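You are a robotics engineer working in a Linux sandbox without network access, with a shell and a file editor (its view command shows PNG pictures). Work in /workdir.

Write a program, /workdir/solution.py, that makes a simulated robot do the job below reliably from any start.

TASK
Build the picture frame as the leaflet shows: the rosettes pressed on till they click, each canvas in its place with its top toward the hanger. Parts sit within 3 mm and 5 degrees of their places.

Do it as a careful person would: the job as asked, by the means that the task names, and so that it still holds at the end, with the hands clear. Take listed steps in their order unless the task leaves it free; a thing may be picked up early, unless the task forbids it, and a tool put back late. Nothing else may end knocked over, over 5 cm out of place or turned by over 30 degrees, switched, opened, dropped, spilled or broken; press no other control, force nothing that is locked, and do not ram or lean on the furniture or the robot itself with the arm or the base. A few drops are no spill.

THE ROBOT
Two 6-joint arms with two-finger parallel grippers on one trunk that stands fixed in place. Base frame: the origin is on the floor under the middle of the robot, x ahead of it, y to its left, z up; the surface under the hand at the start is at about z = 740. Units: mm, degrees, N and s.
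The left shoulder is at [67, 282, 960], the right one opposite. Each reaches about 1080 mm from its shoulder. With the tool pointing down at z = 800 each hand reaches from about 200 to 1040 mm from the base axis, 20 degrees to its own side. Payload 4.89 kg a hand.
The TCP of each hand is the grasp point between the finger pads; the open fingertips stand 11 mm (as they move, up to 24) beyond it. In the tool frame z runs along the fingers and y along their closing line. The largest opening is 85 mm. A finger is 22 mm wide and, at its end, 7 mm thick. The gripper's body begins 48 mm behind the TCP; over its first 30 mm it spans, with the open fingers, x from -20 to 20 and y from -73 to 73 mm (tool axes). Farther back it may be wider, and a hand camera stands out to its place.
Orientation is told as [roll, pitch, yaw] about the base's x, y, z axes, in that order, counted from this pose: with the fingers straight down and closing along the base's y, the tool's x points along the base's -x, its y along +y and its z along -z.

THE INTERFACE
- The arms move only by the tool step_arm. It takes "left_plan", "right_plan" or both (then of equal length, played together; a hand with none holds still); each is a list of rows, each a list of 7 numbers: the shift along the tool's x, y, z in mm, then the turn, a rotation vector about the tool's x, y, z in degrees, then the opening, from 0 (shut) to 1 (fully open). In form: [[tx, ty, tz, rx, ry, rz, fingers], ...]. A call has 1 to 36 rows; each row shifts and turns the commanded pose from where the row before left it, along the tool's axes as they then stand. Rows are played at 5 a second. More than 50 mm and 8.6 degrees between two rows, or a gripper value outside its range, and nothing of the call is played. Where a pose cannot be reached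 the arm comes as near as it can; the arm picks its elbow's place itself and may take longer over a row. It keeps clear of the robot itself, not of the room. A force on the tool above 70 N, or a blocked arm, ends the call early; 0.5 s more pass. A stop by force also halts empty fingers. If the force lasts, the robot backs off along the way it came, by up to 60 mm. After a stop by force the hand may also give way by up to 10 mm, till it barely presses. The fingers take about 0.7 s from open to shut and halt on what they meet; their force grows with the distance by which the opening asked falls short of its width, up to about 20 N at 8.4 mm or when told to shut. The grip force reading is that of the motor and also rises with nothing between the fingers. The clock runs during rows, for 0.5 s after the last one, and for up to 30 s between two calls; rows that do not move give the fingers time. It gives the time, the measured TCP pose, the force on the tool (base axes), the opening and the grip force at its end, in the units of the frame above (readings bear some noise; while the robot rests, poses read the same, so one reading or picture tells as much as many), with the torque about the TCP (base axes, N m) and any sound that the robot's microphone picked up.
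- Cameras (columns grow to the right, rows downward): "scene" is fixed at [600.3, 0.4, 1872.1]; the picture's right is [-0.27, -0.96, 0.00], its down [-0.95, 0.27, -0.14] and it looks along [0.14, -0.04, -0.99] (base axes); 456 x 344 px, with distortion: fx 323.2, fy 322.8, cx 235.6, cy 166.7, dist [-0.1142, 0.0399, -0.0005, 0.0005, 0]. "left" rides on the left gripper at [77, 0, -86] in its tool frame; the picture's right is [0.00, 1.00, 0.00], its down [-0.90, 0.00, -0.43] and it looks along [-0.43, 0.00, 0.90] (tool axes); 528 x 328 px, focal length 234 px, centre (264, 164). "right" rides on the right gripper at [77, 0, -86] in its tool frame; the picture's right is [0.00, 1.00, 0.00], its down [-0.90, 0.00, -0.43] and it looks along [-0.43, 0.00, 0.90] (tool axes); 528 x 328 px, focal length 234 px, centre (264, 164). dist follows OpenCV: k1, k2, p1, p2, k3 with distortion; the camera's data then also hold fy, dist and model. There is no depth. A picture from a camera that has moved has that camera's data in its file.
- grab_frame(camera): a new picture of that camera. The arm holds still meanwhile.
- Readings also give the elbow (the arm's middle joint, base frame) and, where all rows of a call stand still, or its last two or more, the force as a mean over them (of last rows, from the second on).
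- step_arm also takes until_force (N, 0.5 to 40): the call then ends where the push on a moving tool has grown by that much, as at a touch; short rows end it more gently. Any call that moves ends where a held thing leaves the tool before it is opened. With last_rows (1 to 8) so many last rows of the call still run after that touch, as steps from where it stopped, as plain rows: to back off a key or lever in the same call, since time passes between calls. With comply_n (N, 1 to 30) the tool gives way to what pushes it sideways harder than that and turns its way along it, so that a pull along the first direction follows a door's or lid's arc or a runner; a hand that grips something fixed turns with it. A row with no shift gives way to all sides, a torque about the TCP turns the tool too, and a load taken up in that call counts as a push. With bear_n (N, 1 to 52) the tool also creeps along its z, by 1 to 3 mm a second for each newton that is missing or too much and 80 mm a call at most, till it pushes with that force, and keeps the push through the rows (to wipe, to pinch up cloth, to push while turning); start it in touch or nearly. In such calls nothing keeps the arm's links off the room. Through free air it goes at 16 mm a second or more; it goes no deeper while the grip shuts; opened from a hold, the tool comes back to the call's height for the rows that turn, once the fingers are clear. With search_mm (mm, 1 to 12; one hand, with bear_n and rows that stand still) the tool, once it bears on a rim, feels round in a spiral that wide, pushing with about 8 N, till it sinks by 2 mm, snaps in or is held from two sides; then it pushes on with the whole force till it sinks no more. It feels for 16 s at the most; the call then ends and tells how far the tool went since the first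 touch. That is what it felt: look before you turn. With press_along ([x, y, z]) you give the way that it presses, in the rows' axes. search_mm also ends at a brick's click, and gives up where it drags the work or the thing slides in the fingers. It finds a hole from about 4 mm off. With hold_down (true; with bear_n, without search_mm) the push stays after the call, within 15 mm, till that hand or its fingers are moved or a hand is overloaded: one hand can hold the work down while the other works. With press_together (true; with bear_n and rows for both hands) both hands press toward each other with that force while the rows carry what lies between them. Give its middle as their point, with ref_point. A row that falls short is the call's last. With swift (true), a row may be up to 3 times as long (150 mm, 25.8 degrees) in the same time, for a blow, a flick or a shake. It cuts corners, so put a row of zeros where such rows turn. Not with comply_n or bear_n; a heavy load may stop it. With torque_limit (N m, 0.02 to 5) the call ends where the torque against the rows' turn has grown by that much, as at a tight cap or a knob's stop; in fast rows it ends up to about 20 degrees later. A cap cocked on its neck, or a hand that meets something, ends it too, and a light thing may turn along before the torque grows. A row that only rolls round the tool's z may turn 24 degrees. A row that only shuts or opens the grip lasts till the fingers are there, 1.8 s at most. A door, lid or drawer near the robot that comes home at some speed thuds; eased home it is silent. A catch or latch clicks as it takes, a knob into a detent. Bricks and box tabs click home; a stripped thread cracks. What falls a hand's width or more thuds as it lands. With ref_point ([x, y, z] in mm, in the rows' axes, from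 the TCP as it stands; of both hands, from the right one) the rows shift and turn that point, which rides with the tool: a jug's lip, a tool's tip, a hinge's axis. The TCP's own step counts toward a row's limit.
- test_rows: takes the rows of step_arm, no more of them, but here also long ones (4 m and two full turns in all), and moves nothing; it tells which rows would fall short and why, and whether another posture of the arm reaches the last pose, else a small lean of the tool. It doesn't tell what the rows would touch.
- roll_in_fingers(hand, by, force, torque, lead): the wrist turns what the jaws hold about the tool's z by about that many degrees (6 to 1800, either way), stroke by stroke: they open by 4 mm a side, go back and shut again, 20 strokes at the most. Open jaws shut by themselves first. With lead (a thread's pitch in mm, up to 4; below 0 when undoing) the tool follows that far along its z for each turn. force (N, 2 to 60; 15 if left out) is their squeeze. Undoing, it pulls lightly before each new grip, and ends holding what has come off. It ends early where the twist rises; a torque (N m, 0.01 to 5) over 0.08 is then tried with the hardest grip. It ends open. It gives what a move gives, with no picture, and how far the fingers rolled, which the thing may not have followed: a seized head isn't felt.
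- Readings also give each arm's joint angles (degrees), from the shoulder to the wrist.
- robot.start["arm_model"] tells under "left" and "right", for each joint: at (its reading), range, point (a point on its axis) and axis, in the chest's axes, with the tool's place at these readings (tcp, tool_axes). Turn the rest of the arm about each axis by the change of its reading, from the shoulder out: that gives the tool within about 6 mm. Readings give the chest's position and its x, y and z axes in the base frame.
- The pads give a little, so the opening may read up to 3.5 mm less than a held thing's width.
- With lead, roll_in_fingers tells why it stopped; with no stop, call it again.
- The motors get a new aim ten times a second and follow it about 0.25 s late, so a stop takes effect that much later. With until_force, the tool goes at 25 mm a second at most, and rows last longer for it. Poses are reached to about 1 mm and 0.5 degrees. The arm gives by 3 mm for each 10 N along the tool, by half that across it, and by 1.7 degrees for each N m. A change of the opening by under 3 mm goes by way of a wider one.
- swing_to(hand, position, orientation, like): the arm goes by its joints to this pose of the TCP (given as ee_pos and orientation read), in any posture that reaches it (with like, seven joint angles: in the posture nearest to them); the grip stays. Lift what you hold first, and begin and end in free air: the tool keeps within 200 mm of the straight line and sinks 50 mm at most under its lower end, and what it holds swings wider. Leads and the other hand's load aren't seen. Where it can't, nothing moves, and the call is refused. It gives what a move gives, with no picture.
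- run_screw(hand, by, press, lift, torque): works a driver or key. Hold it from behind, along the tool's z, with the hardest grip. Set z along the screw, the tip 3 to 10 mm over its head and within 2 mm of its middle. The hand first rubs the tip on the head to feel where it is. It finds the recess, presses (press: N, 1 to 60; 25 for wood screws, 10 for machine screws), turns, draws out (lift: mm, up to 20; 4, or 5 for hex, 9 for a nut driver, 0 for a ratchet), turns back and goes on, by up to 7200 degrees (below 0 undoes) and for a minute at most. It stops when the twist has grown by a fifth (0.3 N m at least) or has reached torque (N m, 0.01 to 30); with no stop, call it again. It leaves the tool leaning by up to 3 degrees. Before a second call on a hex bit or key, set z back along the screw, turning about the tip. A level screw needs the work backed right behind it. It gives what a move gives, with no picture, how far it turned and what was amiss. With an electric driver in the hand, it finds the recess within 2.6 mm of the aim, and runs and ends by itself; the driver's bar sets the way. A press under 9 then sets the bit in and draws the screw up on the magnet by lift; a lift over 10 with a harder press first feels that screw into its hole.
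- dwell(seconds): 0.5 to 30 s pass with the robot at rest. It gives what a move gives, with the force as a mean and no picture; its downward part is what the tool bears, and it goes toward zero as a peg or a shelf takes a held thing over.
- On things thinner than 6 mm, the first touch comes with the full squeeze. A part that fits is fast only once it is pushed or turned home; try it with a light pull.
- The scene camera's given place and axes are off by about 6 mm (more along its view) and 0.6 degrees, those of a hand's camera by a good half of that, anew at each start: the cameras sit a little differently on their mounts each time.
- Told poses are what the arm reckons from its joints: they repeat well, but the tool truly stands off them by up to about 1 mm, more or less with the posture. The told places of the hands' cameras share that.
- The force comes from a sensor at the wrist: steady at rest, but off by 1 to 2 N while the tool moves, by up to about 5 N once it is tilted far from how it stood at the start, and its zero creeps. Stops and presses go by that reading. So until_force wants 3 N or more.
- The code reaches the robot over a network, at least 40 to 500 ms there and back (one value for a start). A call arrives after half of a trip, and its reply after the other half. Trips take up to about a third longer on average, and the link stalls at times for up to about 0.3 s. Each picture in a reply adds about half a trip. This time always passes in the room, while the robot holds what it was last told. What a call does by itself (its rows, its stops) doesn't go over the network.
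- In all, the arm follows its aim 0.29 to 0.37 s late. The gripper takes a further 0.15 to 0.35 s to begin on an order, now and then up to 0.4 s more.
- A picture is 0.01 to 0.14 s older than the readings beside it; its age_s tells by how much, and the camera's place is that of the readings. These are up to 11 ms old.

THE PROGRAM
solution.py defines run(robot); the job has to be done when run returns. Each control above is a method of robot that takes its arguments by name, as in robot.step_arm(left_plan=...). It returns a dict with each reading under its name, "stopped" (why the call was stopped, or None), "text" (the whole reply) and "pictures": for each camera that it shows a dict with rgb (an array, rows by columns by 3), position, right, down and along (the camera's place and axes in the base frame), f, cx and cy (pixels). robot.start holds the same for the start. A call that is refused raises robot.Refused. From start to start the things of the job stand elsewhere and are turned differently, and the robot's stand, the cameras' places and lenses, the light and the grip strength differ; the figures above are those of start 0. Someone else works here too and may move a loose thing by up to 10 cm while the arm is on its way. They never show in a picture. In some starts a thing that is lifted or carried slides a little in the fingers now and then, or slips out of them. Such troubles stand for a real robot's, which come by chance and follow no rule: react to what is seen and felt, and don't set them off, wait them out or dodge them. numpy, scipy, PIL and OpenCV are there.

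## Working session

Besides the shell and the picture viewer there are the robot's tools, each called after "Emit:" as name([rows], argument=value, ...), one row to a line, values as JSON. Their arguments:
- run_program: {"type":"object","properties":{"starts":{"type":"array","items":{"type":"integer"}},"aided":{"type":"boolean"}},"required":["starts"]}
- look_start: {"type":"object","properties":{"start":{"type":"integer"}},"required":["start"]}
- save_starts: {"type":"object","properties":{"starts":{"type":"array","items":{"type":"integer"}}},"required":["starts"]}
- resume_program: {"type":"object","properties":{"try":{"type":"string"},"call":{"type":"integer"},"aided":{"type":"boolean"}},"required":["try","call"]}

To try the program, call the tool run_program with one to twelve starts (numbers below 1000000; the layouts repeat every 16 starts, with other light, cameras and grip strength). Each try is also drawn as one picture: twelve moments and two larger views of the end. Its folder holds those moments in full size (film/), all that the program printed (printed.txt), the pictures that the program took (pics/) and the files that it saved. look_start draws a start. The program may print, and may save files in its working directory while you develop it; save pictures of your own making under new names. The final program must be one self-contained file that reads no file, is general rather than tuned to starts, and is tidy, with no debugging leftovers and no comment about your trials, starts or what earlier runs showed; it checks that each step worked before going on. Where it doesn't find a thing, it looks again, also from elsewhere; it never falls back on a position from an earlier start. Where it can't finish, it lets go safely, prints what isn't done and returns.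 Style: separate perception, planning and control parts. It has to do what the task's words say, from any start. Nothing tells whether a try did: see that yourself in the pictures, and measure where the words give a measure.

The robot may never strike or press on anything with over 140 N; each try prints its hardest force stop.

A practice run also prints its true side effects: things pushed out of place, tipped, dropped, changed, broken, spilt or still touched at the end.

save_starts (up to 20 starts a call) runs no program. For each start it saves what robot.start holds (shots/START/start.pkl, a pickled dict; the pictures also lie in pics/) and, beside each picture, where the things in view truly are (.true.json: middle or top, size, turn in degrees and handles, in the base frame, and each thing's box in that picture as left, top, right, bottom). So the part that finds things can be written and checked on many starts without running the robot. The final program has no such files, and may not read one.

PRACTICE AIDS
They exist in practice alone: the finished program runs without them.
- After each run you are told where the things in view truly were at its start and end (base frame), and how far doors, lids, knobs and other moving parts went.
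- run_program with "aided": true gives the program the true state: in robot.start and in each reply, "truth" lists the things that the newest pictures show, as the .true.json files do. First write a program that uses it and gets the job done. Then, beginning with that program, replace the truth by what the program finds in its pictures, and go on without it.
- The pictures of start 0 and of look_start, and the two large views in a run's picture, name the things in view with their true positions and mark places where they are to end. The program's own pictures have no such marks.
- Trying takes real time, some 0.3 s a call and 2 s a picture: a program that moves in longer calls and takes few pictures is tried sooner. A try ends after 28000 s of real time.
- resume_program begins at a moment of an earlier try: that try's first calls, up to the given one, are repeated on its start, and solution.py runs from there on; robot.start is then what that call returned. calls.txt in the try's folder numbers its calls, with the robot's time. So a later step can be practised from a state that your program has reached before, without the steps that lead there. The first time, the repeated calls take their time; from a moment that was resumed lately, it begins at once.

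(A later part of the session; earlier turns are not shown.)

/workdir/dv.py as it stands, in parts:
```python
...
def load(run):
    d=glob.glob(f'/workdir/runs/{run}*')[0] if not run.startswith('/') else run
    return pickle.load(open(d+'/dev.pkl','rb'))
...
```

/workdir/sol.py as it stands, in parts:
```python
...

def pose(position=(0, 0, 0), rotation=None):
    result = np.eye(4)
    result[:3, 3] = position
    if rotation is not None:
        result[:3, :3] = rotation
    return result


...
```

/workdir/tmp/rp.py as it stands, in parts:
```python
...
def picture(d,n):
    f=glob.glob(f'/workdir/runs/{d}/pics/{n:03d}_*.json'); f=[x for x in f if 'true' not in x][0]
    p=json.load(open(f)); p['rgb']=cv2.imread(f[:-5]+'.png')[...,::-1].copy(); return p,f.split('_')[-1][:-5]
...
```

```bash
cd /workdir && grep -n -i "click" solution.py; cat tmp/mont.py
```

```text
2038:        self.clicked = False
2070:        self.clicked |= "snap" in reply["text"] or "click" in reply["text"]
2435:        """Notes whether and how the slot's part shows in it, the right way up. A rosette's click is proof enough.
2568:        hand.clicked = False
2576:        elif self.height_over_seat(hand, slot) > 3 and hand.is_holding and not hand.clicked:
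2580:        if not hand.clicked and hand.is_holding and self.height_over_seat(hand, slot) < 6:
2582:        return hand.clicked
import sys,glob,os,cv2,numpy as np
d=sys.argv[1]; a,b=int(sys.argv[2]),int(sys.argv[3]); sc=float(sys.argv[4]); cols=int(sys.argv[5])
fs=[f for f in sorted(glob.glob(f'runs/{d}/pics/*.png')) if a<=int(os.path.basename(f)[:3])<=b and 'scene' not in f]
T=[]
for f in fs:
    im=cv2.resize(cv2.imread(f),None,fx=sc,fy=sc,interpolation=cv2.INTER_AREA if sc<1 else cv2.INTER_CUBIC); cv2.putText(im,os.path.basename(f)[:-4],(3,13),0,.45,(0,255,255),1); T.append(im)
while len(T)%cols: T.append(0*T[0])
cv2.imwrite('tmp/a.png',np.vstack([np.hstack(T[i:i+cols]) for i in range(0,len(T),cols)])); print(len(fs))
```

```bash
cd /workdir && sed -n 2425,2470p solution.py; sed -n 2555,2660p solution.py; awk '$2>400 && $2<580' runs/033_start243/calls.txt | tr '\n' ';' | sed 's/ s step_arm//g; s/ s grab_frame/G/g'; echo; ls runs/033_start243/pics | grep png | sed -n '170,290p' | tr '\n' ' '
```

```text
        guesses = [layout.board]
        for part in table_map.find(kind, table_map.seen, 1):
            swing = wrap(yaw_of(part.place) - yaw_of(layout.board), 180)
            guesses.append(level(*part.place[:3, 3], yaw_of(layout.board) + swing))
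        board, support = max((self.fit_board(views, guess, shift=10) for guess in guesses), key=lambda fit: fit[1])
        if support < LEAST_SUPPORT:
            raise FrameLost("the board is not to be seen")
        layout.board = board

    def sees_in_place(self, views, slot, least_support=LEAST_SUPPORT):
        """Notes whether and how the slot's part shows in it, the right way up. A rosette's click is proof enough.

        A canvas that has caught on a wall also counts, if its picture shows plainly.
        """
        layout, kind = self.layout, slot.kind
        others = layout.frame(without=slot)
        place, support = fit_in_slot(views, kind, layout.seat(slot), others)
        on_board, (alike, upright) = inverse(layout.board) @ place, mean_motif_match(views, kind, place)
        is_caught = slot.is_caught(on_board)
        is_plain = support > 0.25 if alike > 0.7 else support > least_support and not is_caught
        if (is_plain and (upright > 0 or not kind.motif) and distance(on_board, slot.seat) < (12 if is_caught else 3.6)
                and self.search(views, others).presence(kind, place) > 0):
            layout.fitted[slot] = on_board
        elif kind is not ROSETTE:
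            layout.fitted.pop(slot, None)
        return slot in layout.fitted

    def check_slots(self, views, slots):
        for slot in slots:
            if not self.sees_in_place(views, slot):
                raise Setback(f"the {slot.label} does not show in its place")

    def inspection(self, place):
        """Views of a place in the frame from several sides. The frame's pose is refined by them."""
        views = self.views_round(self.hands.nearest(place), place, INSPECTION_VIEWS)
        self.sight_frame(views)
        return views

    def look_into(self, views, slot):
        """Notes a part that seems to have slipped into its slot, if a closer look leaves no doubt of it."""
        if self.sees_in_place(views, slot):
            del self.layout.fitted[slot]
            self.sees_in_place(self.inspection(self.layout.seat(slot)), slot, CLEAR_SUPPORT)


class Job:
        offset = (inverse(self.layout.board @ slot.seat) @ hand.tool @ hand.load.held)[1, 3]
        for shift in (-1.4, 2.6):
            if hand.is_holding and 1.0 < self.height_over_seat(hand, slot) < 4.8:
                hand.slide((shift if offset > 0 else -shift) * (hand.tool @ hand.load.held)[:3, 1])
                hand.lower(bottom)

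    def set_in(self, hand, slot, aim):
        """One try to take the load straight down to its seat. Returns whether it is in."""
        kind, seat = slot.kind, self.layout.seat(slot)
        goal = seat @ aim.best @ inverse(hand.load.held)
        if not self.planner.has_room(hand.arm, goal, hand.load.width):
            raise Setback(f"the {kind.name} sits badly in the fingers")
        entry, bottom = raised(goal, kind.entry_height + 3.5), goal[2, 3] - 2.5
        hand.clicked = False
        if hand.follow([entry], stride=5, until_force=8):
            return False
        hand.settle(entry, aim.play)
        hand.lower(bottom)
        aim.missed(*(inverse(seat) @ hand.tool @ hand.load.held)[:2, 3])
        if kind in (LONG_DIVIDER, SHORT_DIVIDER):
            self.slide_in(hand, slot, bottom)
        elif self.height_over_seat(hand, slot) > 3 and hand.is_holding and not hand.clicked:
            hand.feel_for_pegs()
        if kind is not ROSETTE:
            return self.is_seated(hand, slot)
        if not hand.clicked and hand.is_holding and self.height_over_seat(hand, slot) < 6:
            hand.lower(goal[2, 3] - 10, 25, stride=1)
        return hand.clicked

    def dip_in(self, hand, slot, attempt):
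        """One try to take a canvas into its cell, corner first. Returns whether it is in."""
        paths = self.planner.dipping_paths(hand.arm, slot, hand.load)
        if not paths:
            raise Setback(f"the {slot.kind.name} sits badly in the fingers")
        path = paths[attempt % len(paths)]
        if not hand.follow(path[:2], stride=5, swing=3, until_force=8):
            hand.follow(path[2:], stride=1.5, swing=2, until_force=10)
        return self.is_seated(hand, slot)

    def insert(self, hand, slot):
        """Takes the load to its slot and sets it in, with a fresh look after each miss."""
        kind, load, seat = slot.kind, hand.load, self.layout.seat(slot)
        hand.travel(raised(seat, CARRY_HEIGHT - seat[2, 3]) @ inverse(load.held))
        aim = Aim(0.5 if kind is SHORT_DIVIDER else 0.85)
        for attempt in range(10 if kind is SHORT_DIVIDER else 5):
            view = self.eyes.sight_load(hand)
            carried = [(kind.shape, view.tool @ load.held)]
            self.eyes.sight_frame([view], carried)
            if kind is SHORT_DIVIDER:
                self.eyes.sight_spine(view, carried)
            if self.dip_in(hand, slot, attempt) if kind.motif else self.set_in(hand, slot, aim):
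                return
            hand.rise()
        raise Setback(f"the {slot.label} does not go in")

    def fit(self, hand, slot):
        """Sets the load into its slot, lets go and checks it."""
        self.insert(hand, slot)
        hand.let_go(RELEASE_SLACK if slot.kind.motif else NARROW_SLACK)
        self.layout.fitted[slot] = inverse(self.layout.board) @ self.layout.seat(slot)
        view = hand.look()
        self.eyes.sight_frame([view])
        self.eyes.check_slots([view], [slot])

    def carry(self, move):
        hand = self.hands.use(move.arm.name)
        self.pick(hand, move)
        if move.slot:
            self.fit(hand, move.slot)
        elif move.spot is not None:
            self.put_down(hand, move.spot)
        else:
            self.turn_over(hand, move.grip)

    def drag(self, drag):
        """Draws a part or the frame along under the shut fingers."""
        hand, part = self.hands.use(drag.arm.name), drag.part
        hand.travel(raised(drag.tool, APPROACH), 0)
        if part:
            self.eyes.sight_part(hand, part, 6)
        else:
            self.eyes.sight_frame([hand.look()])
        hand.follow([raised(drag.tool, 8)], stride=5, until_force=6)
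        if hand.lower(drag.tool[2, 3] - 4):
            raise Setback("the fingers found nothing to drag")
        hand.slide(drag.way)
        hand.rise(30)
        if part:
            part.place, part.doubtful = pose(drag.way) @ part.place, True
        else:
            self.eyes.find_frame(hand)

    def nudge(self, nudge):
        hand = self.hands.use(nudge.arm.name)
        hand.travel(raised(nudge.start, 30), 0)
        if hand.follow([nudge.start], stride=5, until_force=6):
            raise Setback("the fingers did not get beside the canvas")
        hand.follow([nudge.end], stride=1.2, until_force=5)
        hand.follow([nudge.start, raised(nudge.start, 30)], stride=10)

    def ease_in(self, slot):
        """Sees to a canvas that seems caught on a wall. If it cannot be nudged in, it counts as loose again."""
        layout = self.layout
        for attempt in itertools.count():
            self.eyes.check_slots(self.eyes.inspection(layout.seat(slot)), [slot])
            if slot not in layout.caught():
181 403.3;182 403.5G;183 410.8;184 411.0G;185 426.7;186 428.5;187 436.2;188 436.5G;189 440.6;190 440.8G;191 447.7;192 447.9G;193 458.9;194 459.1G;195 460.8;196 462.9;197 463.2G;198 465.0;199 466.7;200 470.3;201 470.6G;202 472.3;203 473.9;204 475.4;205 476.9;206 478.5;207 480.0;208 483.0;209 484.6;210 486.2;211 486.4G;212 493.9;213 494.1G;214 495.8;215 497.9;216 498.2G;217 500.2;218 501.7;219 508.8;220 511.6;221 513.8;222 515.4;223 517.1;224 522.5;225 522.7G;226 526.8;227 527.0G;228 533.9;229 534.2G;230 545.2;231 545.5G;232 547.1;233 549.3;234 549.5G;235 551.4;236 553.2;237 558.8;238 559.1G;239 560.8;240 564.2;241 565.8;242 567.3;243 567.6G;244 576.4;245 576.6G;246 578.3;
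```

```bash
cd /workdir && ls runs/033_start243/pics | grep png | sed -n '40,110p' | tr '\n' ' '; python3 tmp/mont.py 033_start243 185 270 0.55 5; cp tmp/a.png tmp/b243.png; ls runs/033_start238/pics | grep png | tr '\n' ' '
```

```text
120_right.png 122_right.png 124_right.png 127_right.png 129_right.png 132_right.png 137_right.png 143_right.png 146_right.png 150_right.png 153_right.png 157_right.png 164_right.png 167_right.png 170_right.png 173_right.png 177_right.png 184_right.png 186_right.png 189_right.png 194_right.png 202_right.png 204_right.png 208_right.png 213_right.png 215_right.png 218_right.png 223_left.png 225_left.png 227_left.png 229_left.png 233_left.png 237_left.png 248_left.png 250_left.png 253_left.png 263_left.png 265_left.png 267_left.png 270_left.png 273_left.png 277_left.png 282_left.png 285_left.png 288_left.png 293_left.png 301_right.png 303_right.png 305_right.png 307_right.png 310_right.png 315_right.png 320_right.png 323_right.png 325_right.png 328_right.png 333_right.png 341_right.png 344_right.png 346_right.png 349_right.png 354_right.png 357_right.png 359_right.png 363_right.png 365_right.png 368_right.png 371_right.png 376_left.png 379_left.png 383_left.png 22
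000_left.png 000_right.png 000_scene.png 004_left.png 006_left.png 008_left.png 011_left.png 015_right.png 017_right.png 020_right.png 022_right.png 025_right.png 027_right.png 029_right.png 032_right.png 035_right.png 037_right.png 040_right.png 042_right.png 046_left.png 049_left.png 051_left.png 054_left.png 058_right.png 060_right.png 062_right.png 065_right.png 068_right.png 070_right.png 072_right.png 075_right.png 077_right.png 080_right.png 082_right.png 085_right.png 090_left.png 093_left.png 095_left.png 097_left.png 100_left.png 102_left.png 104_left.png 107_left.png 110_left.png 113_left.png 118_left.png 127_left.png 130_left.png 132_left.png 136_left.png 140_left.png 144_left.png 147_left.png 151_right.png 154_right.png 158_right.png 162_right.png 165_right.png 170_left.png 173_left.png 177_left.png 182_left.png 185_left.png 189_right.png 192_right.png 196_right.png 201_right.png 205_left.png 208_left.png 212_left.png 218_left.png 221_right.png 224_right.png 230_right.png 232_right.png 234_right.png 236_right.png 238_right.png 242_right.png 246_right.png 251_right.png 256_left.png 259_left.png 263_left.png 272_left.png 274_left.png 277_left.png 281_left.png 288_left.png 290_left.png 292_left.png 295_left.png 298_left.png 302_left.png 306_left.png 309_left.png 311_left.png 314_left.png 319_left.png 330_left.png 333_left.png 336_left.png 339_left.png 345_left.png 353_right.png 355_right.png 357_right.png 362_left.png 365_left.png 369_left.png 375_left.png 378_left.png 381_left.png 384_left.png 388_left.png 391_left.png 394_left.png 396_left.png 399_left.png 404_left.png 407_left.png 410_left.png 412_left.png 415_left.png 420_left.png 423_left.png 426_left.png 428_left.png 431_left.png 435_left.png 439_left.png 442_left.png 444_left.png 447_left.png 451_left.png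 454_left.png 457_left.png 459_left.png 462_left.png 466_left.png 468_left.png 471_left.png 474_left.png 476_left.png 479_left.png 482_left.png 484_left.png 487_left.png 491_left.png 494_left.png 497_left.png 500_left.png 502_left.png 504_left.png 
```

View /workdir/tmp/b243.png

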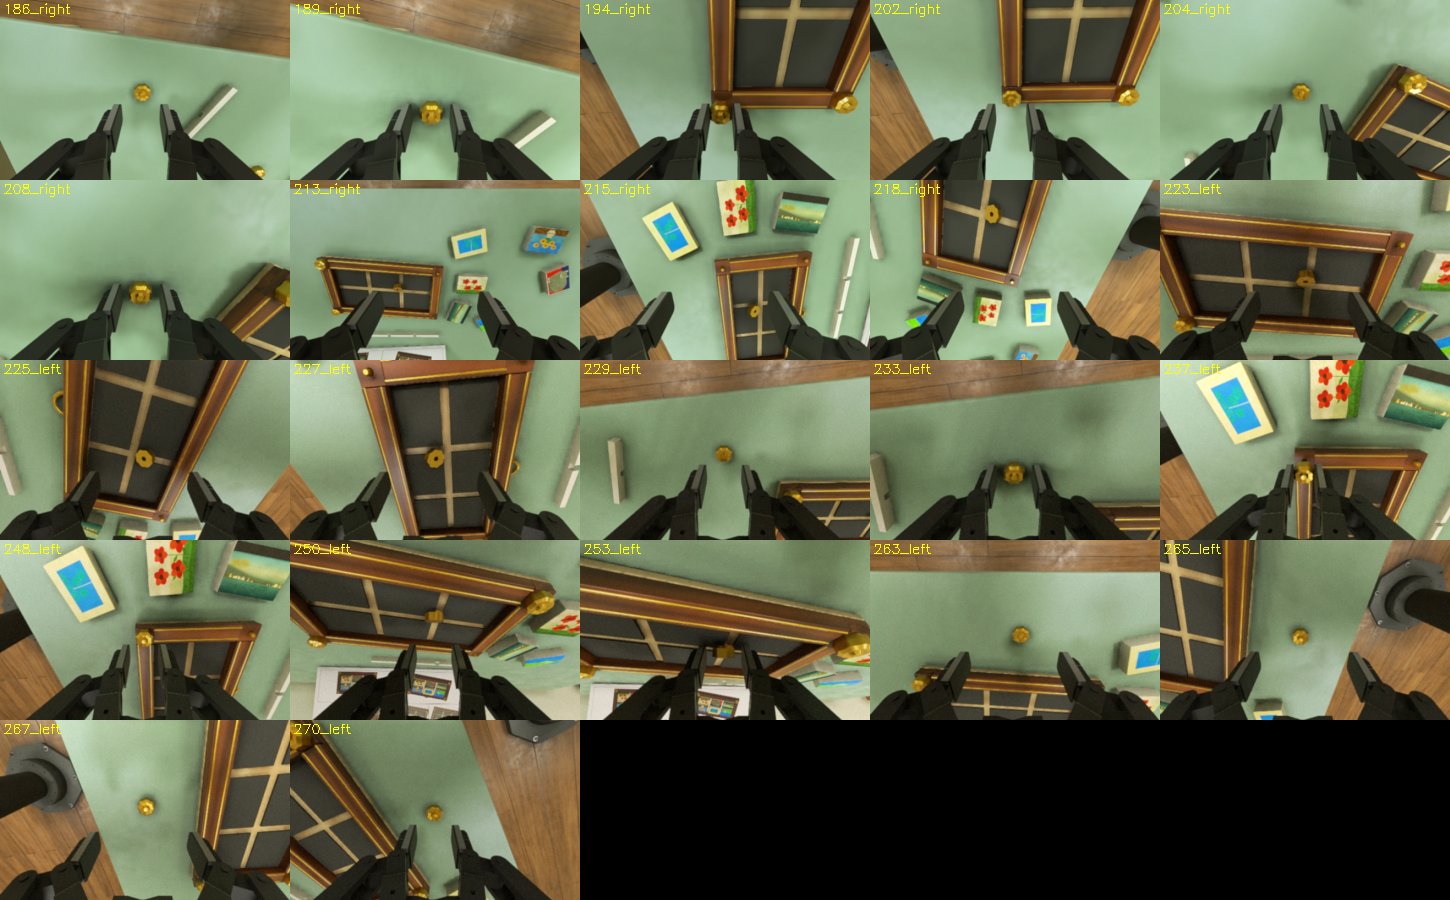

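```bash
cd /workdir && cat > tmp/t243.py <<'EOF'
import sys,json,glob,numpy as np,cv2
d='033_start243'
xs,ys=np.meshgrid(np.arange(-200,200,1.6),np.arange(990,710,-1.6))
P=np.dstack([ys,-xs,np.full(xs.shape,760.)])
T=[]
def box(x,y,yaw):
    a=np.radians(yaw); ex=np.array([np.cos(a),np.sin(a)]); ey=np.array([-np.sin(a),np.cos(a)])
    c=np.array([x,y])-11.5*ey
    p=np.array([c+u*ex+w*ey for u,w in ((-127.5,-68),(127.5,-68),(127.5,68),(-127.5,68))])
    return np.c_[(-p[:,1]+200)/1.6,(990-p[:,0])/1.6].round().astype('i4')
for n in (213,215,223,225,227,237,248,250,253,263,265,267,273,277,282,293):
    f=[x for x in glob.glob(f'runs/{d}/pics/{n:03d}_*.json') if 'true' not in x][0]
    j=json.load(open(f)); Q=P-np.array(j['position']); z=Q@np.array(j['along'])
    px=(Q@np.array(j['right']))/z*j['f']+j['cx']; py=(Q@np.array(j['down']))/z*j['f']+j['cy']
    px[z<=0]=-9
    t=cv2.remap(cv2.imread(f[:-5]+'.png'),px.astype('f4'),py.astype('f4'),cv2.INTER_LINEAR)
    cv2.polylines(t,[box(856,0,-90)],True,(255,255,0),1); cv2.polylines(t,[box(842,-2,-95)],True,(255,0,255),1)
    cv2.putText(t,str(n),(3,13),0,.5,(0,255,255),1); T.append(t)
cv2.imwrite('tmp/c243.png',cv2.resize(np.vstack([np.hstack(T[i:i+4]) for i in range(0,16,4)]),None,fx=1.4,fy=1.4))
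EOF
python3 tmp/t243.py; python3 tmp/mont.py 033_start238 218 263 0.5 5; cp tmp/a.png tmp/b238.png; python3 tmp/mont.py 033_start238 435 504 0.5 5; cp tmp/a.png tmp/c238.png
```

```text
14
25
```

View /workdir/tmp/c243.png

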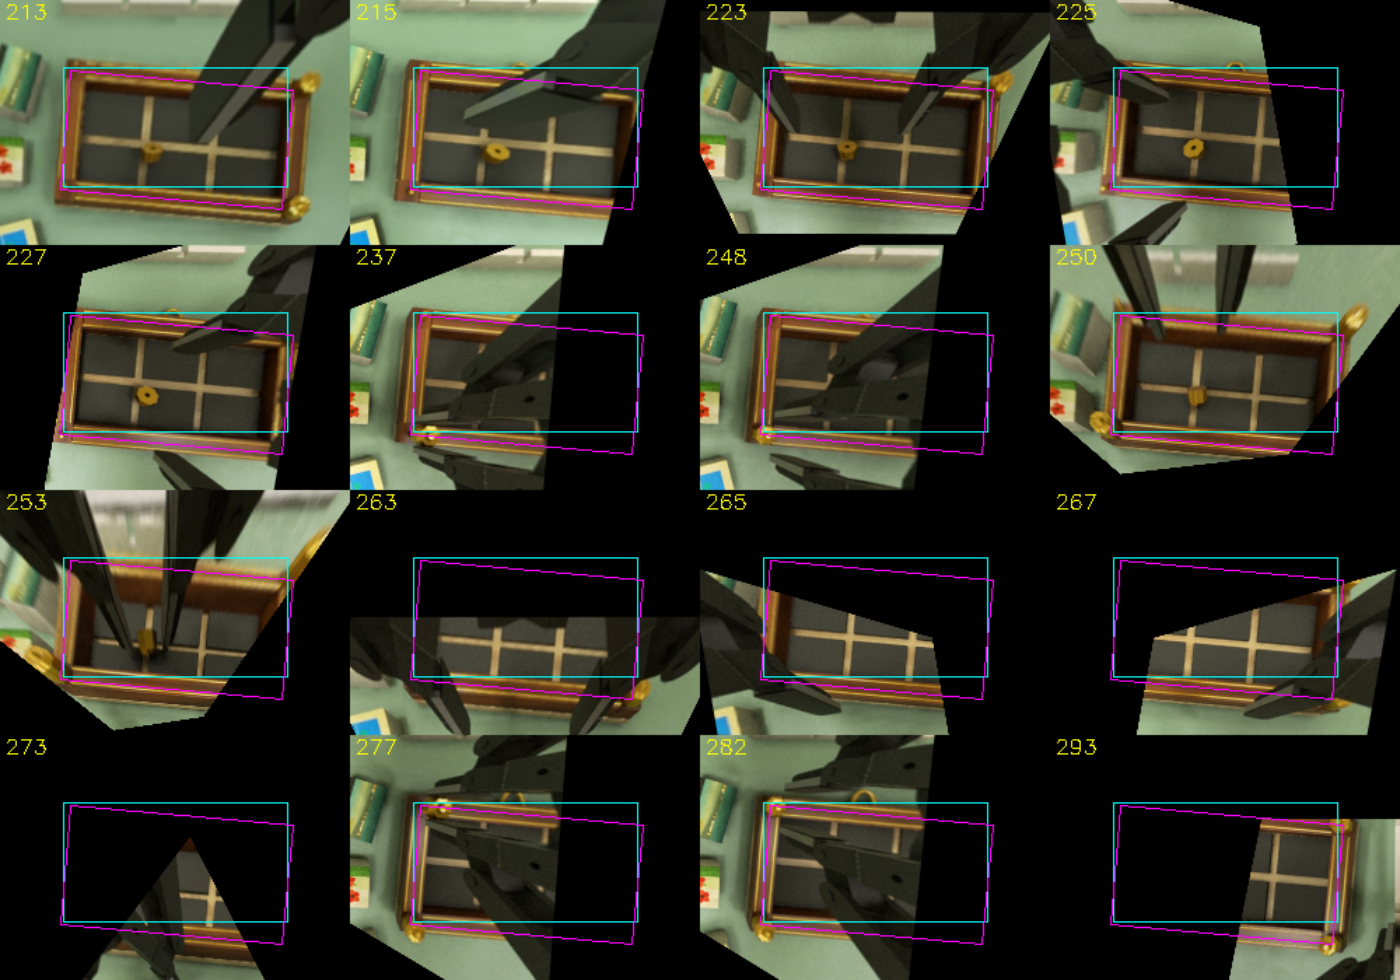

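View /workdir/tmp/b238.png

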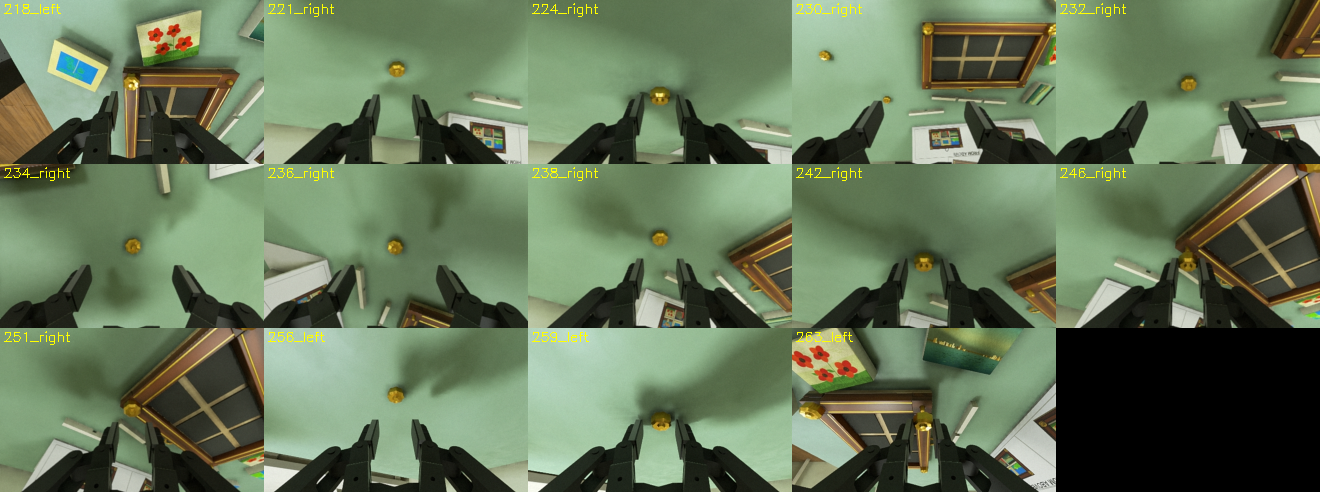

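View /workdir/tmp/c238.png

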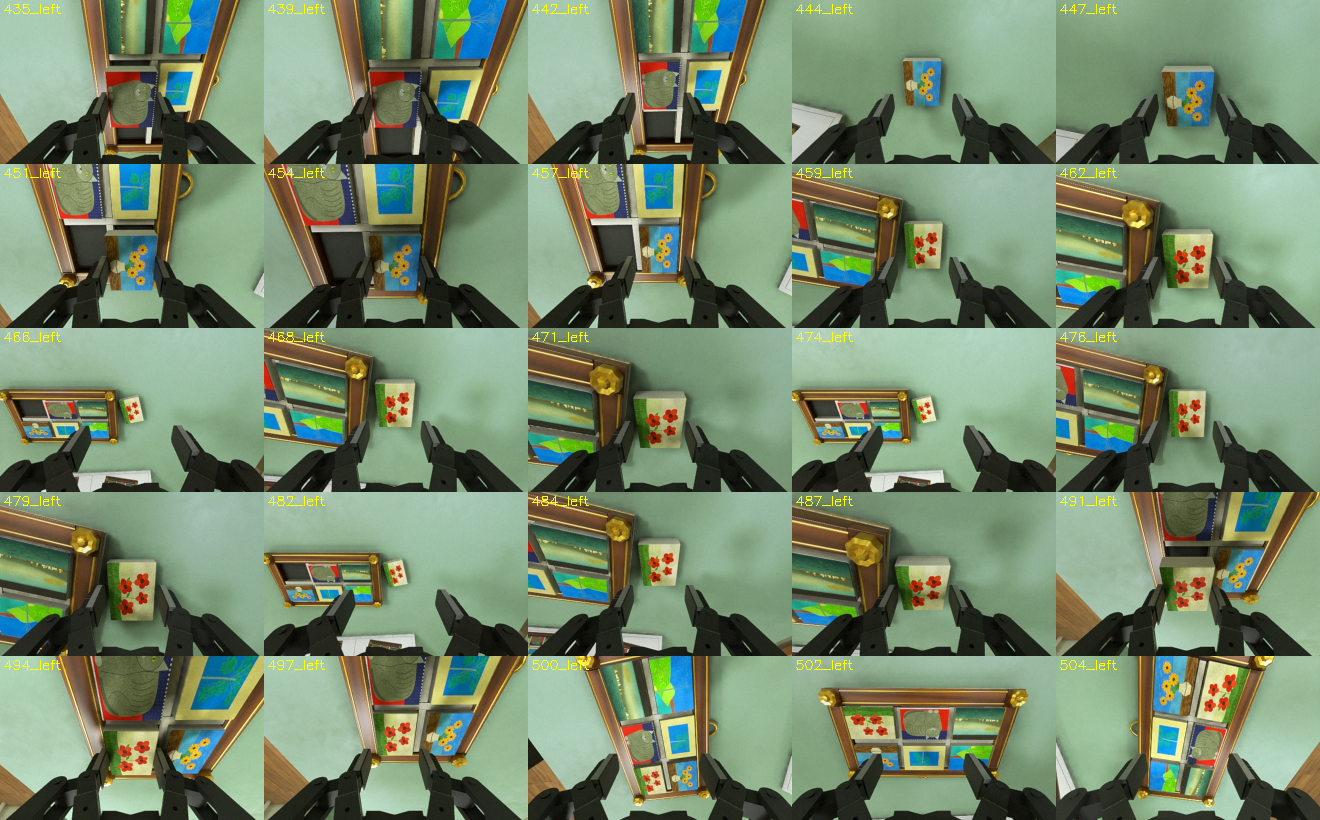

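```bash
cd /workdir && ls runs/033_start243/pics | grep png | sed -n '1,58p' | tr '\n' ' '; python3 - <<'EOF'
import re,glob
s=open('/workdir/tmp/t243.py').read()
ns=sorted({int(f.split('/')[-1][:3]) for f in glob.glob('/workdir/runs/033_start243/pics/*.png')})
ns=[n for n in ns if 40<=n<=204][:42]
s=re.sub(r'for n in \(.*\):','for n in %r:'%ns,s).replace('T[i:i+4]) for i in range(0,16,4)','T[i:i+6]) for i in range(0,len(T),6)').replace('fx=1.4,fy=1.4','fx=1,fy=1').replace("cv2.imwrite(","T+=[0*T[0]]*(-len(T)%6)\ncv2.imwrite(")
exec(s)
EOF
```

```text
000_left.png 000_right.png 000_scene.png 004_left.png 006_left.png 009_left.png 011_left.png 015_right.png 018_right.png 020_right.png 023_right.png 026_right.png 028_right.png 031_right.png 033_right.png 036_right.png 038_right.png 041_right.png 043_right.png 047_left.png 050_left.png 052_left.png 055_left.png 058_left.png 060_left.png 063_left.png 065_left.png 068_left.png 071_left.png 076_left.png 081_left.png 085_left.png 088_left.png 091_left.png 096_left.png 105_left.png 110_left.png 113_left.png 117_right.png 120_right.png 122_right.png 124_right.png 127_right.png 129_right.png 132_right.png 137_right.png 143_right.png 146_right.png 150_right.png 153_right.png 157_right.png 164_right.png 167_right.png 170_right.png 173_right.png 177_right.png 184_right.png 186_right.png 
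```

View /workdir/tmp/c243.png

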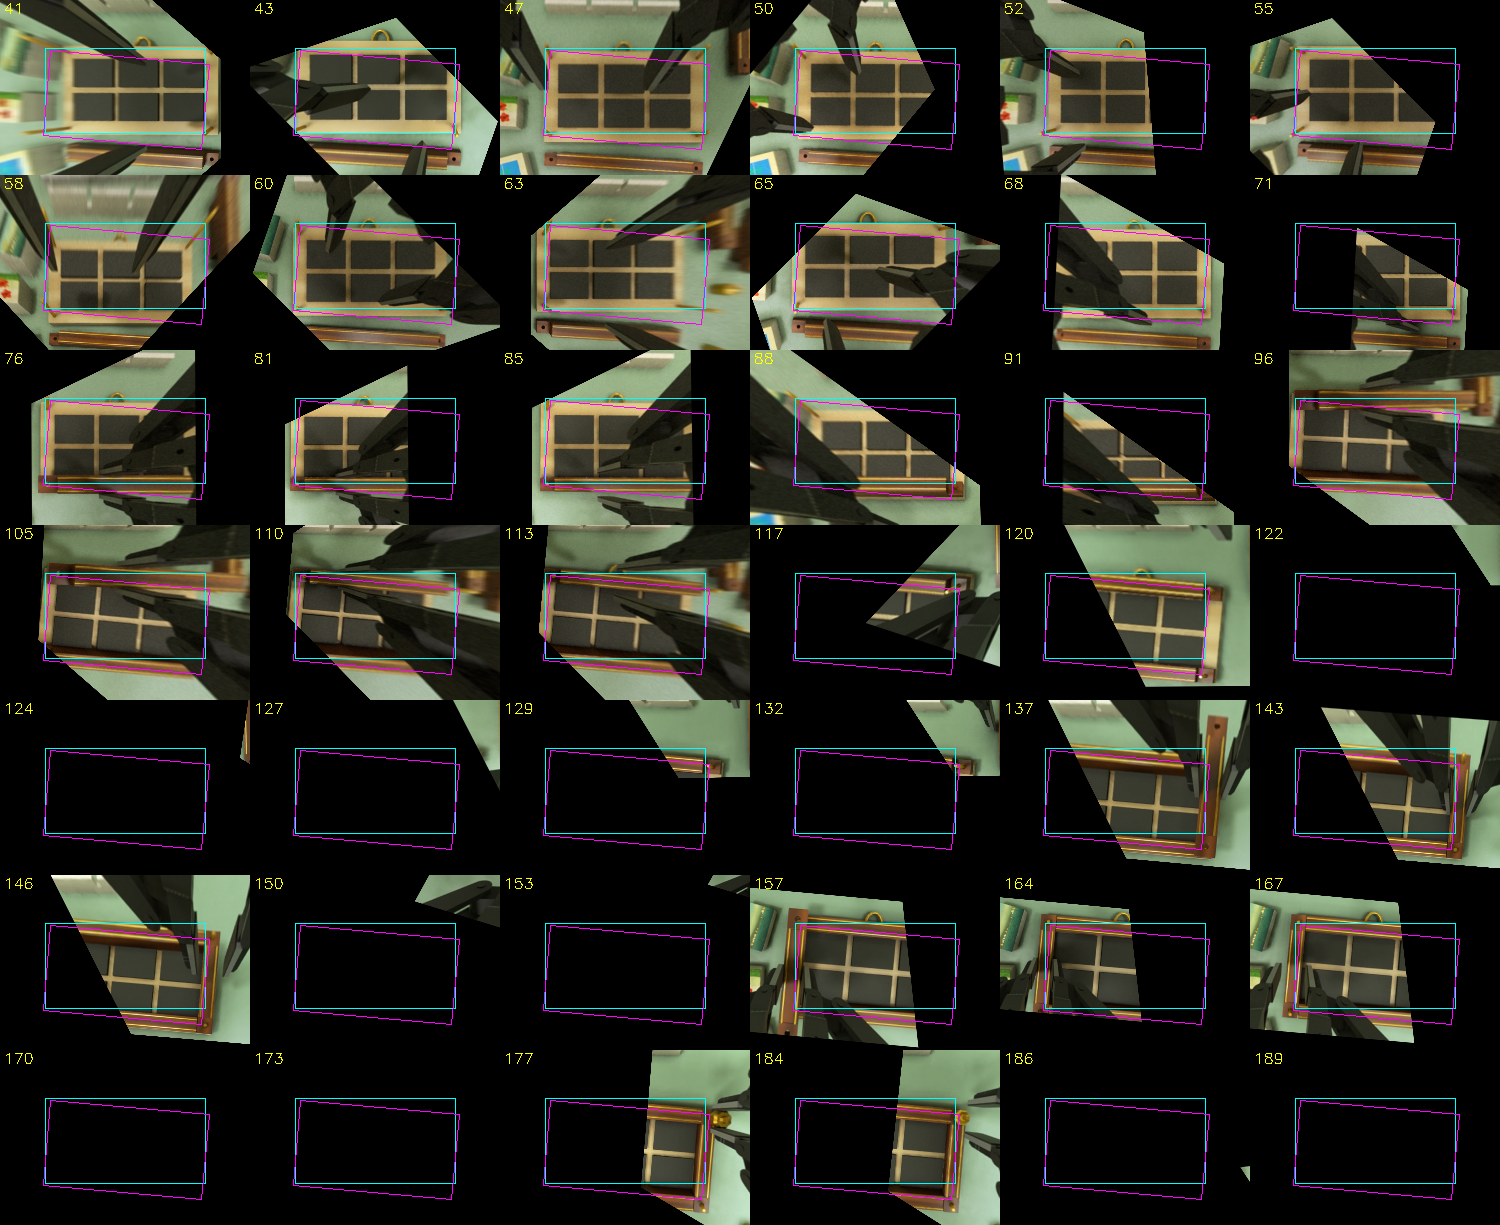

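```bash
cd /workdir && ls -t tmp/*.txt | head; for f in $(ls -t tmp/r0*.txt | head -4); do echo $f; python3 tmp/chk.py $f 2>&1 | cut -c1-46 | awk '{printf "%s %s %s; ",$1,$3,$4}'; echo; python3 tmp/chk.py $f 2>&1| tail -2; done; grep -n "def dipping_paths" -A42 solution.py; grep -n "^SLOTS\|^CANVAS\|^CELL\|^LONG_DIVIDER\|^SHORT_DIVIDER\|^RELEASE_SLACK" -A3 solution.py | head -70
```

```text
tmp/r033.txt
tmp/r029.txt
tmp/r027.txt
tmp/r026.txt
tmp/r033.txt
236 2.2 palm; 237 1.7 long; 238 2.4 sunflower; 239 2.6 palm; 240 1.9 poppy; 241 2.1 harbour; 242 2.2 hill; 243 1.9 sunflower; 244 2.4 palm; 245 2.8 cat; 246 2.4 cat; 247 1.7 sunflower; mean -0.7 -0.6; [ 0.1 0.3; 
mean [[-0.7 -0.7 -0.6 -0.8 -1.  -0.7 -0.7 -1.1 -0.6]
 [ 0.   0.1  0.3  0.6  0.9  0.4 -0.9 -0.6 -0.6]]
tmp/r029.txt
224 6.7 poppy; 225 1.6 cat; 226 1.8 palm; 227 2.3 poppy; 228 1.7 harbour; 229 2.6 poppy; 230 1.9 poppy; 231 1.8 poppy; 232 1.7 palm; 233 1.4 hill; 234 1.8 sunflower; 235 1.7 poppy; mean -0.5 -0.4; [-0.2 0.1 0.4; 
mean [[-0.5 -0.5 -0.4 -0.5 -0.7 -0.3 -0.5 -0.6 -0.2]
 [-0.2 -0.2  0.1  0.4  0.7  0.  -0.9 -0.4 -1.7]]
tmp/r027.txt
212 1.6 sunflower; 213 2.3 cat; 214 2.1 cat; 215 1.7 palm; 216 1.7 harbour; 217 1.7 palm; 218 2.2 cat; 219 1.6 sunflower; 220 2.0 palm; 221 1.7 cat; 222 2.3 palm; 223 1.3 harbour; mean -0.6 -0.5; [-0.3 -0.2 0.3; 
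mean [[-0.7 -0.6 -0.5 -0.7 -1.  -0.5 -0.6 -1.  -0.4]
 [-0.3 -0.5 -0.2  0.3  0.7  0.4 -0.9 -0.9 -0.6]]
tmp/r026.txt
200 1.7 sunflower; 201 2.3 palm; 202 2.0 cat; 203 2.3 palm; 204 1.5 hill; 205 2.1 harbour; 206 2.4 palm; 207 1.4 palm; 208 1.4 sunflower; 209 2.6 hill; 210 1.5 sunflower; 211 2.0 cat; mean -0.5 -0.5; [-0.1 0.1 0.9; 
mean [[-0.8 -0.5 -0.5 -0.9 -0.6 -0.7 -0.6 -0.8  0.1]
 [-0.1  0.1  0.1  0.9  0.9  0.2 -0.6 -0.4 -0.7]]
1719:    def dipping_paths(self, arm, slot, load):
1720-        """The tool's ways to take a canvas into its cell. A corner between dividers is the best to go first."""
1721-        corners = sorted(itertools.product((-1, 1), repeat=2), key=lambda corner: slot.seat[:2, 3] @ corner)
1722-        paths = ([place @ inverse(load.held) for place in dipping_path(self.layout.seat(slot), corner)]
1723-                 for corner in [*corners, (0, 0)])
1724-        return [path for path in paths if all(self.has_room(arm, tool, load.width) for tool in path)]
1725-
1726-    def handover(self, giver, kind, grip):
1727-        """How an arm that holds a fallen part by that grip can pass it on, or None."""
1728-        taker = next(arm for arm in self.arms if arm is not giver)
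1729-        for swing in (0, -20, 20, -40, 40):
1730-            place = level(*MEETING_POINT, swing) @ pose(rotation=turn("x", -45 * giver.side))
1731-            place = place @ level(0, 0, 0, 90 - 90 * giver.side)
1732-            righted_place = place @ kind.stance @ inverse(kind.righted.stance)
1733-            for other in fetching_grips_for(kind.righted):
1734-                apart = abs(grip.held[0, 3] - other.held[0, 3])
1735-                ways = ((giver, place @ grip.held), (taker, righted_place @ other.held))
1736-                if apart > 39 and max(grip.held[2, 2], other.held[2, 2]) < -0.999 and all(
1737-                        arm.reaches(tool @ pose((0, 0, -back)), 10) for arm, tool in ways for back in (0, MEETING_RUN)):
1738-                    return Handover(place, taker, other, righted_place)
1739-        return None
1740-
1741-    def rightings(self, kind):
1742-        """The (arm, grip) with which a fallen part can be turned toward upright, cheapest first."""
1743-        ways = [(arm, grip) for grip in grips_for(kind) for arm in self.arms]
1744-        if kind.upright is not ROSETTE:
1745-            return [(arm, grip) for arm, grip in ways if grip.held[2, 2] < -0.999 and self.handover(arm, kind, grip)]
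1746-        releases = [tipped(kind, grip) @ grip.held for _, grip in ways]
1747-        return [way for way, tool in zip(ways, releases) if tool[2, 2] < -0.37 and (tool @ CAMERA_MOUNT)[2, 3] > 55]
1748-
1749-    def picking(self, arm, part, grip, way=(0, 0, 0)):
1750-        """(turn, slack) with which the arm can take a part by the grip, or None. The part may be thought moved."""
1751-        for turned in np.arange(0, 360, part.kind.symmetry):
1752-            tool = pose(way) @ part.place @ level(0, 0, 0, turned) @ grip.approach
1753-            if not arm.works_at(tool, spare=-5 * (grip.cost > 3.5)) or self.shuns(tool):
1754-                continue
1755-            for slack in np.minimum(grip.slacks, MAX_OPENING - grip.width):
1756-                points = grip.points(tool, slack)
1757-                if grip.approach is not grip.held:
1758-                    swept = apply(tool @ inverse(grip.held), part.kind.shape.edges[0])
1759-                    points = np.vstack([points, np.maximum(swept, (-np.inf, -np.inf, TABLE_Z + 1))])
1760-                if self.layout.leaves_room(points, tool, without=part):
1761-                    return turned, slack
217:CELL_X, CELL_Y = 79.7, 29.85
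218-RAIL_HALF_WIDTH, RAIL_HEIGHT = 11.55, 13.7
219-DIVIDER_HALF_WIDTH, DIVIDER_HEIGHT, NOTCH_HALF_WIDTH = 4.0, 12.65, 4.55
220:CANVAS_HEIGHT, CANVAS_RELEASE, CANVAS_END_GRIPS = 17.4, 3.2, (-21, 21)
221-HANGER = (0.0, 97.0, 4.0)
222-PEGS = list(itertools.product((-PEG_X, PEG_X), (-PEG_Y, PEG_Y)))
223:CELLS = list(itertools.product((-CELL_X, 0.0, CELL_X), (-CELL_Y, CELL_Y)))
224-
225-GREEN, WOOD, PAD, BROWN = (135, 170, 130), (187, 171, 109), (53, 56, 44), (105, 72, 39)
226-GOLD, WHITE, HOLE = (155, 124, 28), (194, 196, 164), (35, 22, 12)
--
442:LONG_DIVIDER = make_divider("long divider", 114.85, (-CELL_X / 2, CELL_X / 2), True, (0, -20, 20, -65, 65, -95, 95))
443:SHORT_DIVIDER = make_divider("short divider", 54.9, (0,), False, (0, -21, 21, -28, 28, -40, 40))
444:CANVASES = {motif: make_canvas(motif) for motif in MOTIFS}
445-
446-
447-@dataclass(eq=False)
--
474:SLOTS = [slot for step in STEPS for slot in step]
475-SPINE = next(slot for slot in SLOTS if slot.kind is LONG_DIVIDER)
476-
477-
--
1393:CELL_RUN = 18.0                 # how far the shut fingers slide from the middle of a cell to its long wall
1394-WIDE_SLACK, NARROW_SLACK = 14.0, 7.0    # by which the fingers open wider than a part that they take
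1395:RELEASE_SLACK = 3.0             # by which the fingers open to let go of a part in the frame
1396-SIDE_TIPPING, BACK_TIPPING = 60.0, 97.5     # by which a hand turns a fallen rosette toward upright
1397-MEETING_POINT = (720, 0, 830)   # where one hand passes a fallen part to the other
1398-MEETING_RUN = 70.0              # how far the hands come straight up to it
```

```bash
cd /workdir && cmp solution.py runs/033_start247/solution.py && echo "identical to the tested file"; grep -n -i -E "truth|open\(|imwrite|imread|pickle|np\.load|np\.save|debug|todo|trial|practice|start [0-9]+|runs/|sleep" solution.py; grep -n "^import\|^from\|print(" solution.py; grep -n "^# " solution.py | head -30; sed -n 1,16p solution.py
```

```text
identical to the tested file
6:import itertools
7:from collections import Counter
8:from dataclasses import dataclass, field, replace
9:from functools import cache, cached_property, lru_cache
11:import cv2
12:import numpy as np
13:from scipy.optimize import least_squares, linear_sum_assignment
14:from scipy.spatial.transform import Rotation
15:from scipy.special import ndtr
2662:            print(f"the {slot.label} has not gone all the way down")
2716:            print("no way to fetch the", slots[0].label)
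2728:                print(trouble)
2739:            print(trouble)
2746:        print("not done: " + ", ".join(left) if left else "the frame is built")
2754:        print("the job was broken off:", repr(error))
17:# ======================================================================================
18:# Geometry
19:# ======================================================================================
208:# ======================================================================================
209:# The kit: its parts and where the leaflet puts them
210:# ======================================================================================
211:# A part's own frame lies in the middle of its underside, x along its length. The y axis of
212:# the board points to the hanger, and that of a canvas to the top of its picture.
228:# Each picture: a palette of 16 colours, then 20 rows of 28 palette digits from its top down.
513:# --------------------------------------------------------------------------------------
514:# The hand
515:# --------------------------------------------------------------------------------------
538:# ======================================================================================
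539:# Perception
540:# ======================================================================================
907:# --------------------------------------------------------------------------------------
908:# Finding things by their colours
909:# --------------------------------------------------------------------------------------
1160:# --------------------------------------------------------------------------------------
1161:# Finding a part in any pose, also on top of others
1162:# --------------------------------------------------------------------------------------
1380:# ======================================================================================
1381:# Planning
1382:# ======================================================================================
1994:# ======================================================================================
1995:# Control
1996:# ======================================================================================
2215:# ======================================================================================
2216:# The job
2217:# ======================================================================================
"""Builds the gallery picture frame of the leaflet with two arms and their hand cameras.

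Sections: geometry, the kit, perception, planning, control, the job.
Units are mm, degrees and N. A pose is a 4 x 4 matrix in the base frame unless named otherwise.
"""
import itertools
from collections import Counter
from dataclasses import dataclass, field, replace
from functools import cache, cached_property, lru_cache

import cv2
import numpy as np
from scipy.optimize import least_squares, linear_sum_assignment
from scipy.spatial.transform import Rotation
from scipy.special import ndtr
```

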